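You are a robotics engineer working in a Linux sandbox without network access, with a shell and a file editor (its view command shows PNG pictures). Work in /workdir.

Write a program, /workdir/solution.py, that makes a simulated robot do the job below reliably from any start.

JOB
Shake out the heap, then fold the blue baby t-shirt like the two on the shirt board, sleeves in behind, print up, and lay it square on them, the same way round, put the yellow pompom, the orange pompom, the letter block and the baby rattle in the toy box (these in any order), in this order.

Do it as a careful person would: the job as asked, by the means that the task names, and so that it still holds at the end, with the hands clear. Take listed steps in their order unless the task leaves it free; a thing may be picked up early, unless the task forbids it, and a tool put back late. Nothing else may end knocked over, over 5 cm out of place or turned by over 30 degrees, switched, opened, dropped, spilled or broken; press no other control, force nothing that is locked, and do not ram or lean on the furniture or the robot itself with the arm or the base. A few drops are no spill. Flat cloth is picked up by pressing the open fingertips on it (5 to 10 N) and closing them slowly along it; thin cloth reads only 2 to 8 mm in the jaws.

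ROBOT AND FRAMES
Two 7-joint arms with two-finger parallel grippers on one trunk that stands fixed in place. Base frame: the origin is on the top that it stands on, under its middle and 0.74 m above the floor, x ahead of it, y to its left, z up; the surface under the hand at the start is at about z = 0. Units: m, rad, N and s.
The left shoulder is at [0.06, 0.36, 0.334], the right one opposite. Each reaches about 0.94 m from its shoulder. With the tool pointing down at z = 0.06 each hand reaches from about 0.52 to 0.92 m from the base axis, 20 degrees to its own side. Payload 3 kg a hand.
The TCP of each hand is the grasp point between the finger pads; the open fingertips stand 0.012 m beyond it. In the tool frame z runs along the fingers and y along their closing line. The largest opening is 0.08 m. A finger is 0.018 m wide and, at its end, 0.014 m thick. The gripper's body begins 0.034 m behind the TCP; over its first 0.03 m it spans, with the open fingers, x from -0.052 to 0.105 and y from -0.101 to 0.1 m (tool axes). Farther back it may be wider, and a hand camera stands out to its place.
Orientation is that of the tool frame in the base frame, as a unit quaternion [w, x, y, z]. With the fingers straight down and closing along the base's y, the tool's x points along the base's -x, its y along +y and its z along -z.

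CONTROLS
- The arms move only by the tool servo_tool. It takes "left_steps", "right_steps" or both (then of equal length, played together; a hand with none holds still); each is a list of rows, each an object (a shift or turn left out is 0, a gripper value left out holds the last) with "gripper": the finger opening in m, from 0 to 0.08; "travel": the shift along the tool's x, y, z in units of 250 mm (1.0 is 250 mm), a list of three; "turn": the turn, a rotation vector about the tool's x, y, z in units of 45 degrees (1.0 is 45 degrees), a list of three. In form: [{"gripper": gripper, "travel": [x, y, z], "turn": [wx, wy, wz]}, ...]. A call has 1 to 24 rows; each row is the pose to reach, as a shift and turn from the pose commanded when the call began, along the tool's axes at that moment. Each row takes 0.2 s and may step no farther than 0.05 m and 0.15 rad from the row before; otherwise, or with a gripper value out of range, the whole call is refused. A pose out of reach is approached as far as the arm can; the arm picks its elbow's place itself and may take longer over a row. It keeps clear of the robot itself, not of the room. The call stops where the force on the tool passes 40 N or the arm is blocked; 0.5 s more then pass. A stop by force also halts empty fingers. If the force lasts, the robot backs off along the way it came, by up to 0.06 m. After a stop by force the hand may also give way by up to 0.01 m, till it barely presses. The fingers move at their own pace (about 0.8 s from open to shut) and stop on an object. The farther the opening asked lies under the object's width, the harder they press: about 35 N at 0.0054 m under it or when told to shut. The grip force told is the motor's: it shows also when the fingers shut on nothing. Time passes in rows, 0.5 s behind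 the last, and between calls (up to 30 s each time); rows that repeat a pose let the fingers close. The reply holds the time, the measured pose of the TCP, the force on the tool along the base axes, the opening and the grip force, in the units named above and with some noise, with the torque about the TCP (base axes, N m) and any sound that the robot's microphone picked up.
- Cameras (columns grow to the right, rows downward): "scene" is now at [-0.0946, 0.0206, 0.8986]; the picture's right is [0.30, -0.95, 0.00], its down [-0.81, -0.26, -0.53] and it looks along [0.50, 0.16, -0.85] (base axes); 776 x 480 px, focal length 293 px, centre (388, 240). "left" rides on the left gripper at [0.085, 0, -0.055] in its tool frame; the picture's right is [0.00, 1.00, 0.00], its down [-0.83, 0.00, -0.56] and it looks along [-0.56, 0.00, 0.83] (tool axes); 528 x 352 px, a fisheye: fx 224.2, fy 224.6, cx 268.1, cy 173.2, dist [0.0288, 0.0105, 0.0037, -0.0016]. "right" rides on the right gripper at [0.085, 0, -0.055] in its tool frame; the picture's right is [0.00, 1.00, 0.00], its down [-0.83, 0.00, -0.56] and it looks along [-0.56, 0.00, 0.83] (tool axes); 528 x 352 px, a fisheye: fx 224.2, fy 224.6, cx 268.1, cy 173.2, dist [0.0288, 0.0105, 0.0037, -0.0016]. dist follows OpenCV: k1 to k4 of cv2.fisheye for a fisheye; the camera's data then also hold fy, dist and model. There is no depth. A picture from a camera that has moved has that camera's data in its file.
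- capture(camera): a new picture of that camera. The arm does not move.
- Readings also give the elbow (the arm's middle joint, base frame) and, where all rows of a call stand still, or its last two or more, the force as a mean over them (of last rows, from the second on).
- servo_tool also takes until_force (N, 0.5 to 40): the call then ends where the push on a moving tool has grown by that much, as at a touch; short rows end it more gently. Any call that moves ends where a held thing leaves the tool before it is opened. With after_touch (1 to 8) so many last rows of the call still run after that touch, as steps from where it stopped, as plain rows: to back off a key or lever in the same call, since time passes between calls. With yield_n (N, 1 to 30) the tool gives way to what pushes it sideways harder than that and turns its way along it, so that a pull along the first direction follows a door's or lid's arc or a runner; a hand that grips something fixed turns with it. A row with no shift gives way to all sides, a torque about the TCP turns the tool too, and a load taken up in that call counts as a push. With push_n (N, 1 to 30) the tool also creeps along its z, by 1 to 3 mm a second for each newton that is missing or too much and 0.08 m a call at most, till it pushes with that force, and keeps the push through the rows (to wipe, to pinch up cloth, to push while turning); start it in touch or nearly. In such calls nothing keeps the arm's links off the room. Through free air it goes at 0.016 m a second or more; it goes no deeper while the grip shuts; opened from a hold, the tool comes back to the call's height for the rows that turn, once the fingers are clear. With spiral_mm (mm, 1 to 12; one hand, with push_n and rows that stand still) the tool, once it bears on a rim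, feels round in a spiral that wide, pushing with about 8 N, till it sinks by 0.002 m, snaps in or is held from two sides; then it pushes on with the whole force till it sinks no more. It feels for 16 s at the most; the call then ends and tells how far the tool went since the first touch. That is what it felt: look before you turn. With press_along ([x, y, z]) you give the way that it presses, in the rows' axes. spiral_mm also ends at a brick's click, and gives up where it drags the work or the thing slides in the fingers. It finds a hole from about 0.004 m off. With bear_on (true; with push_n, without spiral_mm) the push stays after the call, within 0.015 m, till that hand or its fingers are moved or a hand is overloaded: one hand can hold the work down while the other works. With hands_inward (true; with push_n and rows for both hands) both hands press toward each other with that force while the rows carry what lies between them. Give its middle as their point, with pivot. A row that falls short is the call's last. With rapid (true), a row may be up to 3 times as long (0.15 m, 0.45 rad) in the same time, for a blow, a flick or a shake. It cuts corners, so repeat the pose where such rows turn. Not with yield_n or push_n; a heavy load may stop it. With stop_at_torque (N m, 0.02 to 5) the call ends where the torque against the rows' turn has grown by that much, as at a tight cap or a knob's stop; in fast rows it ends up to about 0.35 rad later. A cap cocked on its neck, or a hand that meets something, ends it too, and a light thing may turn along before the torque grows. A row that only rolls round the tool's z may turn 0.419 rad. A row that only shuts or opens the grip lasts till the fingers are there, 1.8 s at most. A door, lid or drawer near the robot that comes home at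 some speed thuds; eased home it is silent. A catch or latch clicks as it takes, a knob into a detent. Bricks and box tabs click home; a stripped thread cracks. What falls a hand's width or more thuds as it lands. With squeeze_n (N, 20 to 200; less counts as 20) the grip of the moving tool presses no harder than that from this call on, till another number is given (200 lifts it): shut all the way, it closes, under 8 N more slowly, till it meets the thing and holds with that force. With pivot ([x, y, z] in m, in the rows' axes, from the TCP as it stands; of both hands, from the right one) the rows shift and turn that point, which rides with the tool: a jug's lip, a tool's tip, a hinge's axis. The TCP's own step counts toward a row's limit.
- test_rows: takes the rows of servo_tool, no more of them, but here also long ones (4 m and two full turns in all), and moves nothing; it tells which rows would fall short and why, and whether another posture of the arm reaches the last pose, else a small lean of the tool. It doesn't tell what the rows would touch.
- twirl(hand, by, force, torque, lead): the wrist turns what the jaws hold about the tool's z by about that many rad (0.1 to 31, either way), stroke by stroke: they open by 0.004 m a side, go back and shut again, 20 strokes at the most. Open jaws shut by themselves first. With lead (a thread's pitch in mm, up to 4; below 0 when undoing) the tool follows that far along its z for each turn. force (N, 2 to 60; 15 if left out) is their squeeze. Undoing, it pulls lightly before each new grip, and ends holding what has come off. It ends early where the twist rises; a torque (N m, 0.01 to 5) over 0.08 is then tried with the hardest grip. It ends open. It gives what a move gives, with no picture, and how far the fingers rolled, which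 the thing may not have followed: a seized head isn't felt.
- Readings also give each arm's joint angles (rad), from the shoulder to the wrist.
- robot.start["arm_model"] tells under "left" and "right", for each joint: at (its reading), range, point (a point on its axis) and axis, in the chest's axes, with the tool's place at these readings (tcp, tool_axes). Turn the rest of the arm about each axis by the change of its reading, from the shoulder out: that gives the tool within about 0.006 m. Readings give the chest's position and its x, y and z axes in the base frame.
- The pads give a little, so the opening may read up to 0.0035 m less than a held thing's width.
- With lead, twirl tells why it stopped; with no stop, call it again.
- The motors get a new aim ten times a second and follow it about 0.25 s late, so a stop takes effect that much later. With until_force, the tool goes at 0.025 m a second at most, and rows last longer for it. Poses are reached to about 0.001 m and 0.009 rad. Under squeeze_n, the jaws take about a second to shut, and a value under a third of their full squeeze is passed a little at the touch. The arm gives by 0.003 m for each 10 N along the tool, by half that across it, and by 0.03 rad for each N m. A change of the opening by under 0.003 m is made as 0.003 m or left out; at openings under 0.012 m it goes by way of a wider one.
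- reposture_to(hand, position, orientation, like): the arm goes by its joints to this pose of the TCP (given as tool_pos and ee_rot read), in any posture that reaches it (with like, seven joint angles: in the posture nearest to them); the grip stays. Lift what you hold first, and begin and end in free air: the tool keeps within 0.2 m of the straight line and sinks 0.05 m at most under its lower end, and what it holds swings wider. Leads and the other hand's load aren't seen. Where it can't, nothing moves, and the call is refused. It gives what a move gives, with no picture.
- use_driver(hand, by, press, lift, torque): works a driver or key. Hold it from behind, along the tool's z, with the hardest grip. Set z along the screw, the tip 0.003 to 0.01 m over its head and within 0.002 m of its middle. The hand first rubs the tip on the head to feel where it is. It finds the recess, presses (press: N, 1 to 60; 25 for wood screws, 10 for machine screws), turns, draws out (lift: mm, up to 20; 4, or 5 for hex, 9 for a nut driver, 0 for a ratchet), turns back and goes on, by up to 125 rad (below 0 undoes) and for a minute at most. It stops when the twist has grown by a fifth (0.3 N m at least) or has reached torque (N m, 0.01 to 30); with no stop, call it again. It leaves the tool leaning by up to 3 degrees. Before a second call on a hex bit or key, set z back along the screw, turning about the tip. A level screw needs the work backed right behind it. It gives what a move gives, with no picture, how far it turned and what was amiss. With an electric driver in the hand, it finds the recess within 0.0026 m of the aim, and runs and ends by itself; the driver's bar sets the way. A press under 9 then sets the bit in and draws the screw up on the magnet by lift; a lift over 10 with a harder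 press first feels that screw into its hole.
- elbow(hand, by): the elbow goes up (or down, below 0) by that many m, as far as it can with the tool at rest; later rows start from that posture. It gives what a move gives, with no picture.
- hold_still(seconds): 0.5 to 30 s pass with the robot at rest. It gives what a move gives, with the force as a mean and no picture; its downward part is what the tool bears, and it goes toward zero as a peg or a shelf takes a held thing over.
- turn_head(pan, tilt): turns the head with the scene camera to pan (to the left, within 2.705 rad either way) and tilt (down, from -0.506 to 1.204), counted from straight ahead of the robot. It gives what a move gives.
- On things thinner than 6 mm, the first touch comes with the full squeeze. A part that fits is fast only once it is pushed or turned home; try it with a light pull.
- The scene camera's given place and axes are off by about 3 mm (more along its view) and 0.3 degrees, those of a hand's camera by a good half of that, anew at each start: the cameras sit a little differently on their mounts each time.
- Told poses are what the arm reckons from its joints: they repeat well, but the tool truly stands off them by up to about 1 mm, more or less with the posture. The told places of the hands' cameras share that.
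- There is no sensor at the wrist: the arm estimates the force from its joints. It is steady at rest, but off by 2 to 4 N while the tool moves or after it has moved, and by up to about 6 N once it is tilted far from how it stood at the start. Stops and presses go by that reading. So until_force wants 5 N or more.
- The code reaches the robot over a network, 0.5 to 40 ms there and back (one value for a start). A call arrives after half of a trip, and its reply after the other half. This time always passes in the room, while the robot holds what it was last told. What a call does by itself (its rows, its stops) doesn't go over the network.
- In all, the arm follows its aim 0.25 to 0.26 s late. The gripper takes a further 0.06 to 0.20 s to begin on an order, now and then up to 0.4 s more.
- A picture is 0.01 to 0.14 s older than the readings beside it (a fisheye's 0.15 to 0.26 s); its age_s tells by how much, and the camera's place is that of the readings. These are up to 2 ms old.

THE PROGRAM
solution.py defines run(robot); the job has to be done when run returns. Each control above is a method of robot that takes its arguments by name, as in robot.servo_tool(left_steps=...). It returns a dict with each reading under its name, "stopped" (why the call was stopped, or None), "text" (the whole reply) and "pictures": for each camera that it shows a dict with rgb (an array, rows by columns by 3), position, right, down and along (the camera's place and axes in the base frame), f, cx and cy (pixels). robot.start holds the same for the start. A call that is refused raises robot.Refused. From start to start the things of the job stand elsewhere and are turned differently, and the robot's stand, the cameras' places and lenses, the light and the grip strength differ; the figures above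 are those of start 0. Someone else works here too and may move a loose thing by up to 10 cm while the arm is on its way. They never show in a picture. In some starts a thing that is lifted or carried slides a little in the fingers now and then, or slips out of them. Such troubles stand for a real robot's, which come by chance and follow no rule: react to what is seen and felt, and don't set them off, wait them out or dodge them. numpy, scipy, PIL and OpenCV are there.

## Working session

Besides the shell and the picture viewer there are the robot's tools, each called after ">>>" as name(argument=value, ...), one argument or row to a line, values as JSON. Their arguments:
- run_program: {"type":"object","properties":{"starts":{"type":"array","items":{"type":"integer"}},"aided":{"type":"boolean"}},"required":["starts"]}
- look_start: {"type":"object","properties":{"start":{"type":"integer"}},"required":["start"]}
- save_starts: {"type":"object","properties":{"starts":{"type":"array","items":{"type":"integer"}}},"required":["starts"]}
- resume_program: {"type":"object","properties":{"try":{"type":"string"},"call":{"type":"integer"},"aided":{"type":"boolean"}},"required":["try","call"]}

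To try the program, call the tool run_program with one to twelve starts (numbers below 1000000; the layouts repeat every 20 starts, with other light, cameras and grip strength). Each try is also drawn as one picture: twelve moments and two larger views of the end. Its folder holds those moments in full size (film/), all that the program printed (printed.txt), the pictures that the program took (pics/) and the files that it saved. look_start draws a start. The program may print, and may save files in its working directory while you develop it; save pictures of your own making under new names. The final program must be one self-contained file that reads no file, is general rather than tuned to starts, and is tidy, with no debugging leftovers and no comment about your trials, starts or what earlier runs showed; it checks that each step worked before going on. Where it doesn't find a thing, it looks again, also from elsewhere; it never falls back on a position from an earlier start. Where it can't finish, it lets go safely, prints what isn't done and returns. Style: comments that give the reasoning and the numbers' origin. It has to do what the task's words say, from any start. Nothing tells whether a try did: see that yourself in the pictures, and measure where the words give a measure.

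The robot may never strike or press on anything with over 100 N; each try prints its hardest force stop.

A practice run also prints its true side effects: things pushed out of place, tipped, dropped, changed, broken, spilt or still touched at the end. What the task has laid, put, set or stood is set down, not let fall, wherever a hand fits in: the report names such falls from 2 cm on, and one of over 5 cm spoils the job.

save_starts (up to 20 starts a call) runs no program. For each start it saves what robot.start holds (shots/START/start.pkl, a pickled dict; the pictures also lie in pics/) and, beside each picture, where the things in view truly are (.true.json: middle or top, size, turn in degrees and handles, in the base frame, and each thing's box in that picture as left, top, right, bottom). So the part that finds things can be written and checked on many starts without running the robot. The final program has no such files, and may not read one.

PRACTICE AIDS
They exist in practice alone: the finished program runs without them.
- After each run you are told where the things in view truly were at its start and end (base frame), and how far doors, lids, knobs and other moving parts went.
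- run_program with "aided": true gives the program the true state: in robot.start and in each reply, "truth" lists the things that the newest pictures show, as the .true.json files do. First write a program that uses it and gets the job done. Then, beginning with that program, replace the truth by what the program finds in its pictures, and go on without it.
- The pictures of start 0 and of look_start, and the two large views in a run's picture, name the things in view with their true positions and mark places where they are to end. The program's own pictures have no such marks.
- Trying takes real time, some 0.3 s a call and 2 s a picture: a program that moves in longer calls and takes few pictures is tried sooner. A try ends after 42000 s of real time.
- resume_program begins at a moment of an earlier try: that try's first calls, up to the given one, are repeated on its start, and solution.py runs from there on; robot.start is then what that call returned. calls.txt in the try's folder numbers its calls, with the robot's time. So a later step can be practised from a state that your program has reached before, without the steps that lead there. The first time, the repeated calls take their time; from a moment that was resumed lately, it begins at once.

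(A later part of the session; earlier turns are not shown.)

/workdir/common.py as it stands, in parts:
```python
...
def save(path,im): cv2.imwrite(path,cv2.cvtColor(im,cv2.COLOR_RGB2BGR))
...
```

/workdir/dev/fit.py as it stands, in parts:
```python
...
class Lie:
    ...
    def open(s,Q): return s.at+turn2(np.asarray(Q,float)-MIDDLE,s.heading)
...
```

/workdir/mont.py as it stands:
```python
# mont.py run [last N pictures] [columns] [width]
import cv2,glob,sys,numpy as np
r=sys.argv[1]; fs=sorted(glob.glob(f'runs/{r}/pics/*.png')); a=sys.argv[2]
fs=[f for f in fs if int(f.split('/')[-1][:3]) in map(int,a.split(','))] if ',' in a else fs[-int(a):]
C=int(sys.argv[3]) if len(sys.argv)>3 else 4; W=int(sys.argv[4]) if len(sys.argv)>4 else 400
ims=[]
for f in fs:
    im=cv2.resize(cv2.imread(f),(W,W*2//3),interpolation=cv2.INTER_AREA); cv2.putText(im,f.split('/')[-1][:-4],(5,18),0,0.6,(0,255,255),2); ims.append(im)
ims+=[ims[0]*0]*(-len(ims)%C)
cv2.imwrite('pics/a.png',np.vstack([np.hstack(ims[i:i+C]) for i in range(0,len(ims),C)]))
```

```bash
cd /workdir; cat src/60_shirt.py
```

```text
# ---------------------------------------------------------------- handling the shirt

def edge_near(on_cloth, at, out, bite, slide):
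    """A point near `at` that lies `bite` inside an edge facing `out`; it may slide along that edge."""
    runs, found = np.arange(-0.09, 0.05, 0.002), []
    for aside in np.arange(-slide, slide + 0.001, 0.005):
        ray = Place(at, out).world(np.column_stack([runs, np.full(len(runs), aside)]))
        # The middle half of a finger has to be on the cloth.
        inside = np.all([on_cloth(ray + side * unit(out + np.pi / 2)) for side in (-0.004, 0.004)], 0)
        last = len(runs) - 1 - inside[::-1].argmax()
        if 8 <= last < len(runs) - 1 and inside[last - 8:last].all():
            # The edge of a corner that is tucked under falls back faster than this allows for.
            found.append((runs[last] - 0.7 * abs(aside), ray[last] - bite * unit(out)))
    if not found:
        raise Setback('the edge of the shirt is no longer where it was seen')
    return max(found, key=lambda option: option[0])[1]


def descent(pose, out):
    """The open hand's way down to a pinch."""
    return [astride(pose, out).raised(pose.z + 0.125), astride(pose, out)]


def arcs(poses, crease, layers):
    """The paths of pinched cloth over a crease to its mirror image, flat enough to leave it slack."""
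    goals = {}
    for hand, pose in poses.items():
        end = mirrored(pose.at, crease)
        middle, rise = (pose.at + end) / 2, np.clip(0.4 * length(end - pose.at), 0.04, HIGH_RISE)
        # Each layer of the shirt lies about 0.005 thick.
        low = FINGERTIP + 0.005 * (layers + 1)
        goals[hand] = [pose.but(at=middle + (pose.at - middle) * np.cos(t), z=pose.z + (low - pose.z) * t / np.pi + rise * np.sin(t))
                       for t in np.linspace(0, np.pi, 7)[1:]]
    return goals


class Shirt:
    """Everything that is done to the blue shirt."""

    def __init__(self, rig, desk):
        self.rig, self.desk, self.plan = rig, desk, Planner(desk)
        self.holding, self.shaken, self.stretches = set(), False, 0

    # ---- looking

    def seen_by(self, cameras, z=0.004):
        blob = TopView([self.rig.picture(camera) for camera in cameras], z).shirt()
        if blob is None:
            raise Setback('the shirt is not in view')
        return blob

    def look(self):
        """The shirt from the head, with the arms out of the way; failing that, from a hand."""
        self.rig.park()
        try:
            return self.seen_by(['scene'])
        except Setback:
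            self.rig.move({'left': Pose((0.3, 0.2), 0.45, -0.5), 'right': Pose((0.3, -0.3), 0.45, 0)}, rest=1)
            return self.seen_by(HANDS)

    def look_closely(self, place):
        """The whole shirt from both hands, one over each end; their cameras are the better aligned."""
        ends = left_first(place.world([(0.02, 0), (0.31, 0)]))
        self.rig.aim_for(self.plan.carried(self.plan.pinch(ends, place.heading + np.pi / 2)[1][0], ends, 0.27)[1], rest=1)
        return self.seen_by(HANDS, 0.006)

    # ---- handling cloth

    def can(self, goals):
        """Whether the hands have room all along their paths, and the arms can follow."""
        poses = itertools.chain(*self.rig.paths(goals, 0.03, 0.3).values())
        return all(hand_room(self.desk.room, pose) > -0.003 for pose in poses) and self.rig.reaches(goals)

    def pinch(self, blob, poses, out, ground=0.0, bite=BITE, slide=0.03):
        """Pinch the edge of the cloth at one or two poses, which were planned on `blob`.

        A last look from just above puts them right; the correction is given back as a function of points.
        """
        opening = max(PINCH_OPENING, bite + 0.018)
        self.rig.move(each(poses, lambda pose: astride(pose, out, opening).raised(ground + 0.14)), rest=1)
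        near = self.seen_by(poses, ground + 0.004)
        known = Outline(blob.polygon - blob.centre)
        shift = known.settle(Place(blob.centre, 0), near)
        if np.mean(np.abs(beyond(known.polygon, shift.own(near.rim))) < 0.008) < 0.6:
            shift = Place(blob.centre, 0)

        def corrected(points):
            return shift.world(points - blob.centre)

        def on_cloth(points):
            return np.where(near.view.sees(points), beyond(near.polygon, points), beyond(known.polygon, shift.own(points))) < 0

        out += shift.heading
        poses = each(poses, lambda pose: pose.but(at=edge_near(on_cloth, corrected(pose.at), out, bite, slide),
                                                  facing=pose.facing + shift.heading))
        self.rig.move(each(poses, lambda pose: astride(pose, out, opening).raised(ground + 0.045)))
        self.rig.feel_down(each(poses, lambda pose: astride(pose, out, opening).raised(ground + 0.006)))
        # Pressed, even the folded shirt is only 0.007 thick; a hand that stops much higher has met something else.
        if any(self.rig.pose(hand).z > ground + FINGERTIP + 0.018 for hand in poses):
            raise Setback('a hand did not get down to the cloth')
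        # The hand follows the closing jaws so that the inner finger stands still and drags nothing.
        paths = {}
        for hand in poses:
            start = self.rig.pose(hand)
            paths[hand] = [start.but(at=start.at - unit(out) * t * opening / 2, grip=(1 - t) * opening)
                           for t in (0, 0, 0.2, 0.4, 0.6, 0.8, 1)]
        self.holding |= set(poses)
        self.rig.play(paths, push_n=7)
        # Easing off the desk keeps the last squeeze from wedging the fingers against it.
        self.rig.play({hand: [self.rig.pose(hand).but(z=self.rig.pose(hand).z + 0.002, grip=0)] for hand in poses})
        self.check_hold()
        return {hand: pose.but(z=self.rig.pose(hand).z, grip=0) for hand, pose in poses.items()}, corrected

    def check_hold(self):
        # Empty jaws read 0; the thinnest hold reads 0.0015.
        if any(self.rig.opening(hand) < 0.0007 for hand in self.holding):
            raise Setback('the cloth is not in the jaws')

    def carry(self, goals, **options):
        self.rig.move(goals, **options)
        self.check_hold()

    def release(self, hands, way=np.zeros(2), room=None):
        """Let go, and wipe the edge that stood in the jaws down along `way`, as far as there is room."""
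        self.rig.grip({hand: self.rig.opening(hand) + 0.014 for hand in hands})
        self.holding -= set(hands)
        room, goals = room or self.desk.room, {}
        for hand in hands:
            pose, runs = self.rig.pose(hand), np.linspace(0, WIPE, 7)[:, None] * way
            # The leading finger ends 0.025 ahead of the TCP.
            free = (hand_room(room, pose, runs) > 0.002) & (room(pose.at + runs + 0.025 * way, pose.z - FINGERTIP) > 0.004)
            pose = pose.but(at=pose.at + runs[max(np.cumprod(free).sum() - 1, 0)])
            goals[hand] = [pose, pose, pose.but(z=pose.z + 0.04), pose.but(z=pose.z + 0.09, grip=PINCH_OPENING)]
        self.rig.aim_for(goals, step=0.03)

    def shake(self, times):
        """Jerk the hands down and up by 0.08, as fast as rows go."""
        paths = {}
        for hand in self.holding:
            pose = self.rig.pose(hand)
            paths[hand] = [pose.but(z=pose.z - 0.08), pose] * times + [pose]
        self.rig.play(paths, rapid=True)
        self.check_hold()

    def put_down(self):
        """After a setback: free the hands, laying what still hangs in them down along the lane."""
        held = [hand for hand in self.holding if self.rig.opening(hand) > 0.0007 and self.rig.pose(hand).z > 0.1][:1]
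        free = [hand for hand in HANDS if hand not in held]
        self.holding = set()
        self.rig.grip(dict.fromkeys(free, PINCH_OPENING))
        self.rig.park(free)
        for hand in held:
            pose, facing = self.rig.pose(hand), -0.6 if hand == 'left' else 0.6
            self.rig.aim_for({hand: [pose.but(z=0.45, lean=(0, 0)), Pose((0.53, self.desk.lane), 0.45, facing),
                                     Pose((0.3, self.desk.lane), 0.06, facing)]})
            self.release([hand])

    # ---- shaking out

    def pinch_tip(self, hand, blob, merit, bite=BITE):
        """Pinch the shirt at the best point of its rim that the hand has room for."""
        tried = []
        for point in blob.rim[np.argsort(-merit(blob.rim))]:
            if any(length(point - other) < 0.025 for other in tried):
                continue
            tried.append(point)
            out = bearing(point - blob.points[length(blob.points - point) < 0.045].mean(0))
            at = point - bite * unit(out)
            ground = self.desk.ground(at)
            pose = Pose(at, ground + PINCH_HEIGHT, facing_for(hand, at, out, like=-0.5 if hand == 'left' else 0.4))
            start = astride(pose, out)
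            if (hand_room(self.desk.room, start) > 0.004 and self.desk.room(start.at, ground + 0.005) > -0.004
                    and self.can({hand: [*descent(pose, out), pose]})):
                return self.pinch(blob, {hand: pose}, out, ground, bite, slide=0.015)[0][hand]
        raise Setback('no edge of the shirt can be reached')

    def loosen(self, blob):
        """Lift the heap by its rim, shake it and draw it toward the robot: a corner trails farthest."""
        lane = self.desk.lane
        hand, facing = ('left', -0.6) if length(blob.centre - SHOULDER['left']) < 0.72 else ('right', 0.4)
        self.rig.move({hand: Pose(blob.centre - 0.02 * unit(facing), 0.28, facing, PINCH_OPENING)}, rest=1)
        blob = self.seen_by([hand], self.desk.ground(blob.centre) + 0.012)
        # A deep grip would lift the heap as a clump, so the point that stands out most is taken.
        pose = self.pinch_tip(hand, blob, lambda rim: length(rim - blob.centre), bite=0.03)
        # From corner to corner the shirt is 0.43 long.
        high = Pose((0.45, lane + 0.02), 0.53, facing)
        self.carry({hand: [pose.but(z=pose.z + 0.135), high]})
        self.shake(3)
        self.shaken = True
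        near = 0.21 if hand == 'left' else 0.28
        self.carry({hand: [high.but(at=(0.53, lane), z=0.45), high.but(at=(0.53, lane), z=0.36), high.but(at=(near, lane), z=0.04)]})
        self.release([hand])

    def stretch_out(self, blob, toward):
        """Hang the shirt from the corner that lies farthest `toward`, then from that and the lowest one.

        Laid down from there it is smooth, with at most a fold along the line between the two.
        """
        lane, far = self.desk.lane, min(self.desk.wall - 0.11, 0.65)
        pose = self.pinch_tip('right', blob, lambda rim: rim @ unit(toward))
        high, low = Pose((0.27, lane), 0.55, 0.3), Pose((far, lane), 0.05, 0)
        self.carry({'right': [pose.but(z=0.15), high]})
        self.shake(3)
        self.carry({'right': [high.but(at=(0.22, lane), z=0.44), low]})
        poses = {'left': self.pinch_tip('left', self.seen_by(['scene'], 0.008), lambda rim: -rim[:, 0]), 'right': low}
        # The left hand swings away from the right arm; then both draw apart till the cloth is taut.
        apart, middle, line = length(poses['left'].at - low.at), np.array([0.45, lane + 0.1]), 0.9
        hanging = self.plan.spread(poses, middle, line, apart - 0.02, 0.36)
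        self.carry({hand: [poses[hand].but(z=0.1, at=poses[hand].at - (0.01 * (hand == 'right'), 0)), hanging[hand]] for hand in HANDS})
        poses = self.tauten(hanging, min(apart + 0.05, 0.4))
        # If this has been needed before, the best landing didn't serve, so a later one is begun with.
        self.stretches += 1
        for cost, target, ends, way in self.plan.landings(DIAGONAL, DIAGONAL.grips, poses, (False, True))[3 * (self.stretches - 1):]:
            lifting, laying = self.plan.laying(poses, ends, way, DIAGONAL.drop)
            if self.can({hand: lifting[hand] + laying[hand] for hand in HANDS}):
                note('stretch to', target.world((0.17, 0)), np.degrees(target.heading).round(), 'way', np.degrees(bearing(way)).round(), 'cost', np.sqrt(cost).round(3))
                return self.lay(poses, ends, way, DIAGONAL.drop)
        raise Setback('there is no room to lay the shirt down')

    def tauten(self, poses, most):
        """Draw the hands apart till the cloth pulls, or to the most that can lie between them."""
        line = poses['left'].at - poses['right'].at
        if most - length(line) < 0.006:
            return poses
        step, signs = unit(bearing(line)), {'left': 0.5, 'right': -0.5}
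        goals = {hand: poses[hand].but(at=poses[hand].at + signs[hand] * (most - length(line)) * step) for hand in HANDS}
        slack = 0.008 if self.rig.play(self.rig.paths(goals, 0.008, 0.1), until_force=5) else 0
        self.check_hold()
        return {hand: poses[hand].but(at=self.rig.pose(hand).at - signs[hand] * slack * step) for hand in HANDS}

    # ---- laying out flat, print down

    def lay(self, poses, ends, way, drop, width=0):
        """Lift the shirt, draw out pleats till the hands are `width` apart, shake it and lay it down."""
        lifting = self.plan.laying(poses, ends, way, drop)[0]
        self.carry(lifting)
        poses = self.tauten({hand: lifting[hand][-1] for hand in HANDS}, width)
        self.shake(2)
        self.carry(self.plan.laying(poses, ends, way, drop)[1], step=0.035)
        self.release(HANDS, way)

    def lay_out(self, place, blob, hold):
        """Take a hold and lay the shirt anew, from the hem with the print down; False if there is no way to."""
        flips, out, options = [print_is_up(place, blob)] if hold is HEM else [False, True], place.heading + hold.out, []
        for cost, ranked, grips in self.plan.takings(place, hold):
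            for poses in itertools.islice((poses for poses in ranked if self.can(each(poses, lambda pose: descent(pose, out)))), 1):
                options += [(cost + more, *landing, poses) for more, *landing in self.plan.landings(hold, grips, poses, flips)[:12]]
        options.sort(key=lambda option: option[0])
        # From the hem, a landing where the three folds can be made comes first, better still with room to spare.
        for spares, (cost, target, ends, way, poses) in itertools.product((LANDING_SCATTER, [(0, 0)], []), options):
            lifting, laying = self.plan.laying(poses, ends, way, hold.drop)
            if ((hold is not HEM or all(self.foldable(Place(target.at + spare, target.heading)) for spare in spares))
                    and self.can({hand: descent(poses[hand], out) + lifting[hand] + laying[hand] for hand in HANDS})):
                note('lay_out', HOLDS.index(hold), 'flips', flips, 'from', place.world((0.17, 0)), np.degrees(place.heading).round(), 'to', target.world((0.17, 0)), np.degrees(target.heading).round(), 'cost', np.sqrt(cost).round(3), 'spares', len(spares), 'crossing', np.degrees([crossing(points_of(poses)), crossing(ends)]).round())
                self.lay(self.pinch(blob, poses, out)[0], ends, way, hold.drop, length(ends[0] - ends[1]))
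                return True
        note('no way for hold', HOLDS.index(hold), len(options))
        return False

    def open_out(self):
        """Shake the shirt out and bring it to lie flat and print down where it can be folded; gives its place."""
        taken, tried_at = [], dict.fromkeys(HOLDS, np.inf)
        for _ in range(ROUNDS):
            try:
                blob = self.look()
                places = SHIRT.find(blob)
                place, flat = places[0], lies_flat(places[0], blob)
                # A fold across the shirt lets either end match the outline, so close rivals count too.
                places = [rival for rival in places if SHIRT.score(rival, blob) > 0.55 * SHIRT.score(place, blob)]
                note('open_out: area', round(blob.area, 4), 'shown', SHIRT.shown(place, blob).mean().round(2), 'flat', flat, 'up', print_is_up(place, blob), 'holds', [HOLDS.index(h) for h in HOLDS if h.find(places, blob)], 'cost', np.sqrt(self.plan.folding(place)).round(3), 'at', place.world((0.17, 0)), np.degrees(place.heading).round())
                if self.shaken and flat and not print_is_up(place, blob) and self.foldable(place):
                    return place
                # Even folded twice the shirt covers more than this.
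                heaped = not self.shaken or blob.area < 0.035
                # A hold that has just left the shirt rumpled yields to the next; one that failed isn't taken on the same lie.
                order = sorted(HOLDS, key=lambda hold: HOLDS.index(hold) + 1.5 * ([hold] == taken[-1:] and not flat))
                for hold in [] if heaped or len(taken) > 4 else order:
                    free = length(blob.centre - tried_at[hold]) > 0.004 and hold.find(places, blob)
                    tried_at[hold] = blob.centre
                    if free and self.lay_out(free, blob, hold):
                        taken.append(hold)
                        break
                else:
                    taken = []
                    if heaped:
                        self.loosen(blob)
                        blob = self.look()
                    self.stretch_out(blob, 0 if heaped else np.pi / 2)
                tried_at = dict.fromkeys(HOLDS, np.inf)
            except Setback as setback:
                report(setback)
                self.put_down()
        raise GiveUp('the shirt could not be laid out flat')

    # ---- folding

    def way_to_fold(self, grips, crease):
        """The best poses from which the arms can carry two points over a crease, or None."""
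        _, ranked, out = self.plan.fold(grips, crease)
        for poses in ranked:
            over = arcs(poses, crease, 3)
            if self.can({hand: descent(poses[hand], out) + over[hand] for hand in HANDS}):
                return poses, out
        return None

    def foldable(self, place):
        folds = sorted(((place.world(grips), place.world(crease)) for grips, crease in FOLDS), key=lambda fold: -self.plan.fold(*fold)[0])
        return all(self.way_to_fold(*fold) for fold in folds)

    def turn_over(self, blob, grips, crease, layers, bite, slide):
        way = self.way_to_fold(grips, crease)
        if way is None:
            self.rig.park()
            way = self.way_to_fold(grips, crease)
        if way is None:
            raise Setback('the arms cannot make the next fold where the shirt lies')
        note('fold leans', [round(float(p.lean @ unit(p.facing)), 2) for p in way[0].values()])
        poses, corrected = self.pinch(blob, *way, bite=bite, slide=slide)
        self.carry(arcs(poses, corrected(crease), layers), step=0.03)
        if layers == 4: self.rig.picture('left'); self.rig.picture('right')  # dev
        self.release(HANDS, -unit(way[1]))

    def fold_sides(self, place):
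        """Turn both sides in, sleeves and all; gives the place and the look of the strip."""
        blob = self.look_closely(place)
        place = SHIRT.settle(place, blob)
        for layers, side in enumerate((1, -1), 2):
            self.turn_over(blob, place.world(SIDE_GRIPS * (1, side)), place.world(SIDE_CREASE * (1, side)), layers, BITE, 0.02)
            blob = self.look_closely(place)
            edges = np.array([np.max(side * span(place, blob, a, a + 0.06)[:, 1]) for a in np.arange(0, 0.3, 0.06)])
            note('side', side, 'edges', edges, 'length', span(place, blob)[:, 0])
            if edges.max() > 0.11:
                raise Setback('a side of the shirt did not fold in straight')
        return place, blob

    def fold_across(self, place, blob):
        """Bring the collar down over the hem, which turns the print up; gives the middle of the bundle."""
        hem, collar = span(place, blob)[:, 0]
        low, high = span(place, blob, collar - 0.08, collar - 0.04)[:, 1]
        note('strip', hem, collar, low, high)
        grips = [(collar - SHIRT_LENGTH + CROSS_GRIPS[0, 0], side) for side in (high - 0.014, low + 0.014)]
        crease = CROSS_CREASE + ((hem + collar - SHIRT_LENGTH) / 2, 0)
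        self.turn_over(blob, place.world(grips), place.world(crease), 4, 0.028, 0)
        return place.world((hem + 0.075, 0))
```

```bash
cd /workdir; grep -av '#' runs/026_start16/log.txt | grep -av truth | cut -c1-220 | tail -20; python3 mont.py 026_start16 12 4 400
```

```text
bundle [ 0.398 -0.253] 248.5 sides [0.161 0.142] fill 0.97
bundle [ 0.425 -0.163] 243.9 sides [0.164 0.144] fill 0.97
bundle [ 0.441 -0.145] 300.3 sides [0.172 0.147] fill 0.77
laid [-0.009 -0.005] 0.3
bundle [ 0.464 -0.123] 354.7 sides [0.17  0.155] fill 0.76
laid [ 0.014 -0.001] 4.7
```

View /workdir/pics/a.png

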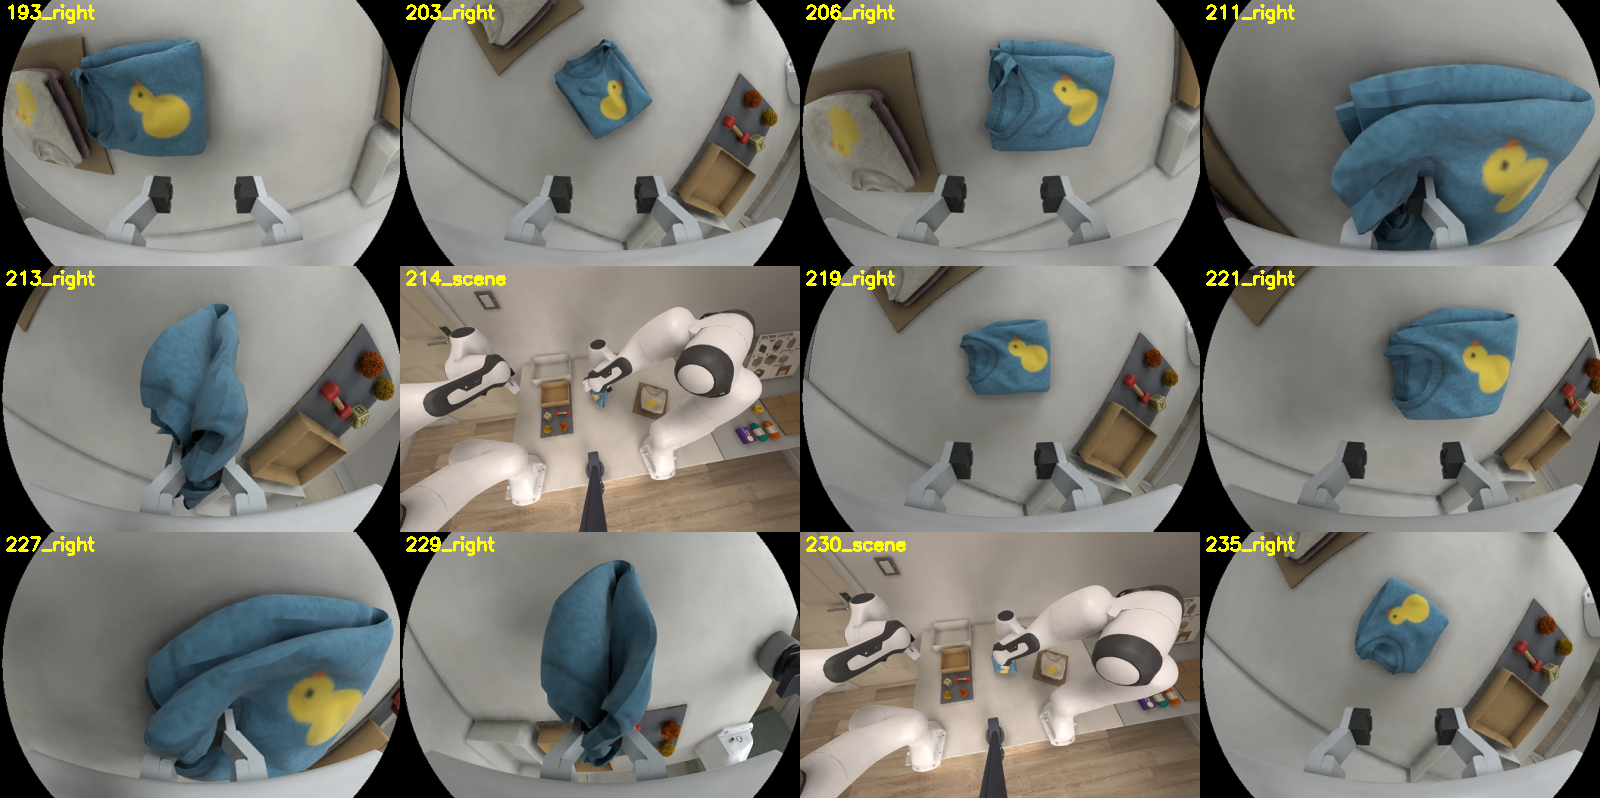

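```bash
cd /workdir; python3 - <<'E'
from PIL import Image
import glob
ims=[]
for n,box in ((203,(170,20,370,200)),(219,(180,40,380,220)),(221,(210,30,440,230)),(235,(170,70,370,250))):
    f=glob.glob(f'runs/026_start16/pics/{n}_right.png')[0]
    ims.append(Image.open(f).crop(box).resize((480,430),Image.LANCZOS))
W=Image.new('RGB',(1920,430))
for i,im in enumerate(ims): W.paste(im,(480*i,0))
W.save('pics/a.png')
E
```

```text
(no output)
```

View /workdir/pics/a.png

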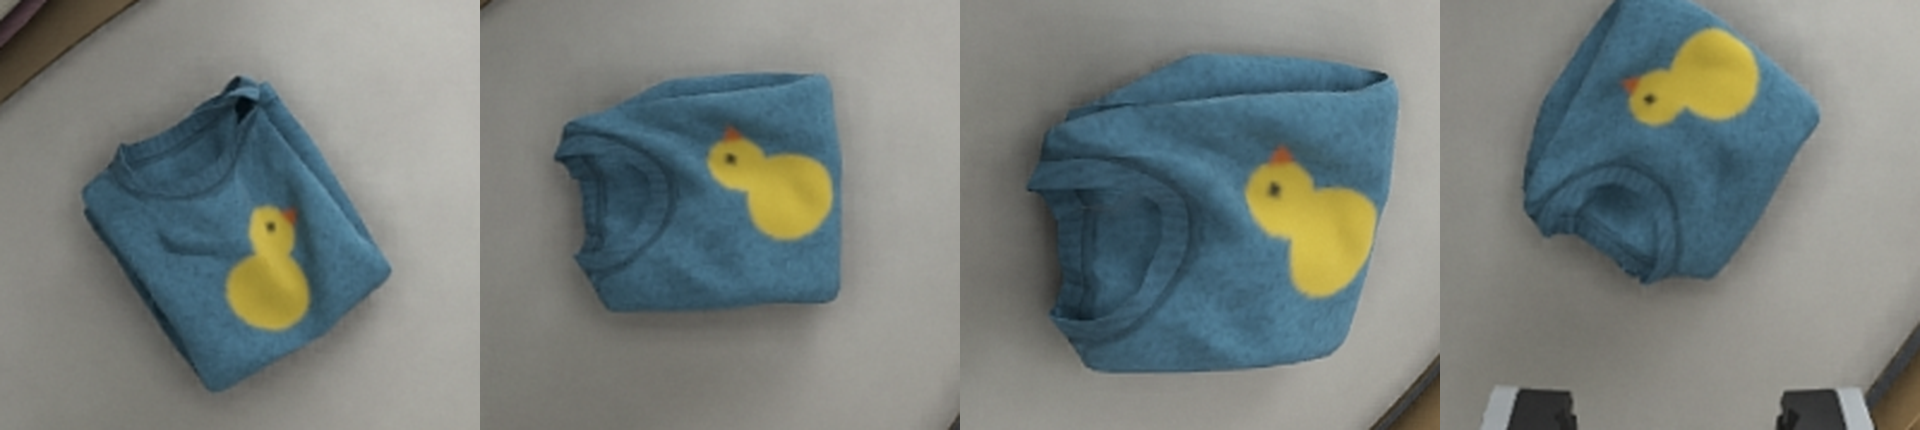

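```bash
cd /workdir; ls runs | tail -12; grep -av '#' runs/024_start16/log.txt | grep -av truth | cut -c1-200 | tail; python3 mont.py 024_start16 12 4 400; cp pics/a.png pics/b.png;  python3 mont.py 019_start16 8 4 400; tail -22 runs/024_start16/calls.txt | cut -c1-100
```

```text
022_start800
022_start900
022_start920
022_start940
022_start960
022_start980
023_start900
023_start920
023_start940
024_start16
025_start16
026_start16
{'at': array([ 0.654, -0.409]), 'z': 0.0382, 'facing': 0.5117958176572147, 'grip': None, 'lean': array([0.004, 0.001])}
bundle [ 0.344 -0.42 ] -29.6 sides [0.179 0.168] fill 0.87
on pile [-0.003  0.003] -3.2
152 220.0 s servo_tool
153 220.0 s capture
154 223.3 s servo_tool
155 223.3 s capture
156 223.4 s test_rows
157 228.2 s servo_tool
158 228.2 s capture
159 229.3 s servo_tool
160 231.2 s servo_tool
161 233.7 s servo_tool
162 234.4 s servo_tool
163 237.6 s servo_tool
164 237.6 s capture
165 237.7 s capture
166 240.3 s servo_tool
167 246.2 s servo_tool
168 251.5 s servo_tool
169 255.4 s servo_tool
170 256.3 s servo_tool
171 258.2 s servo_tool
172 262.0 s servo_tool
173 262.0 s capture
```

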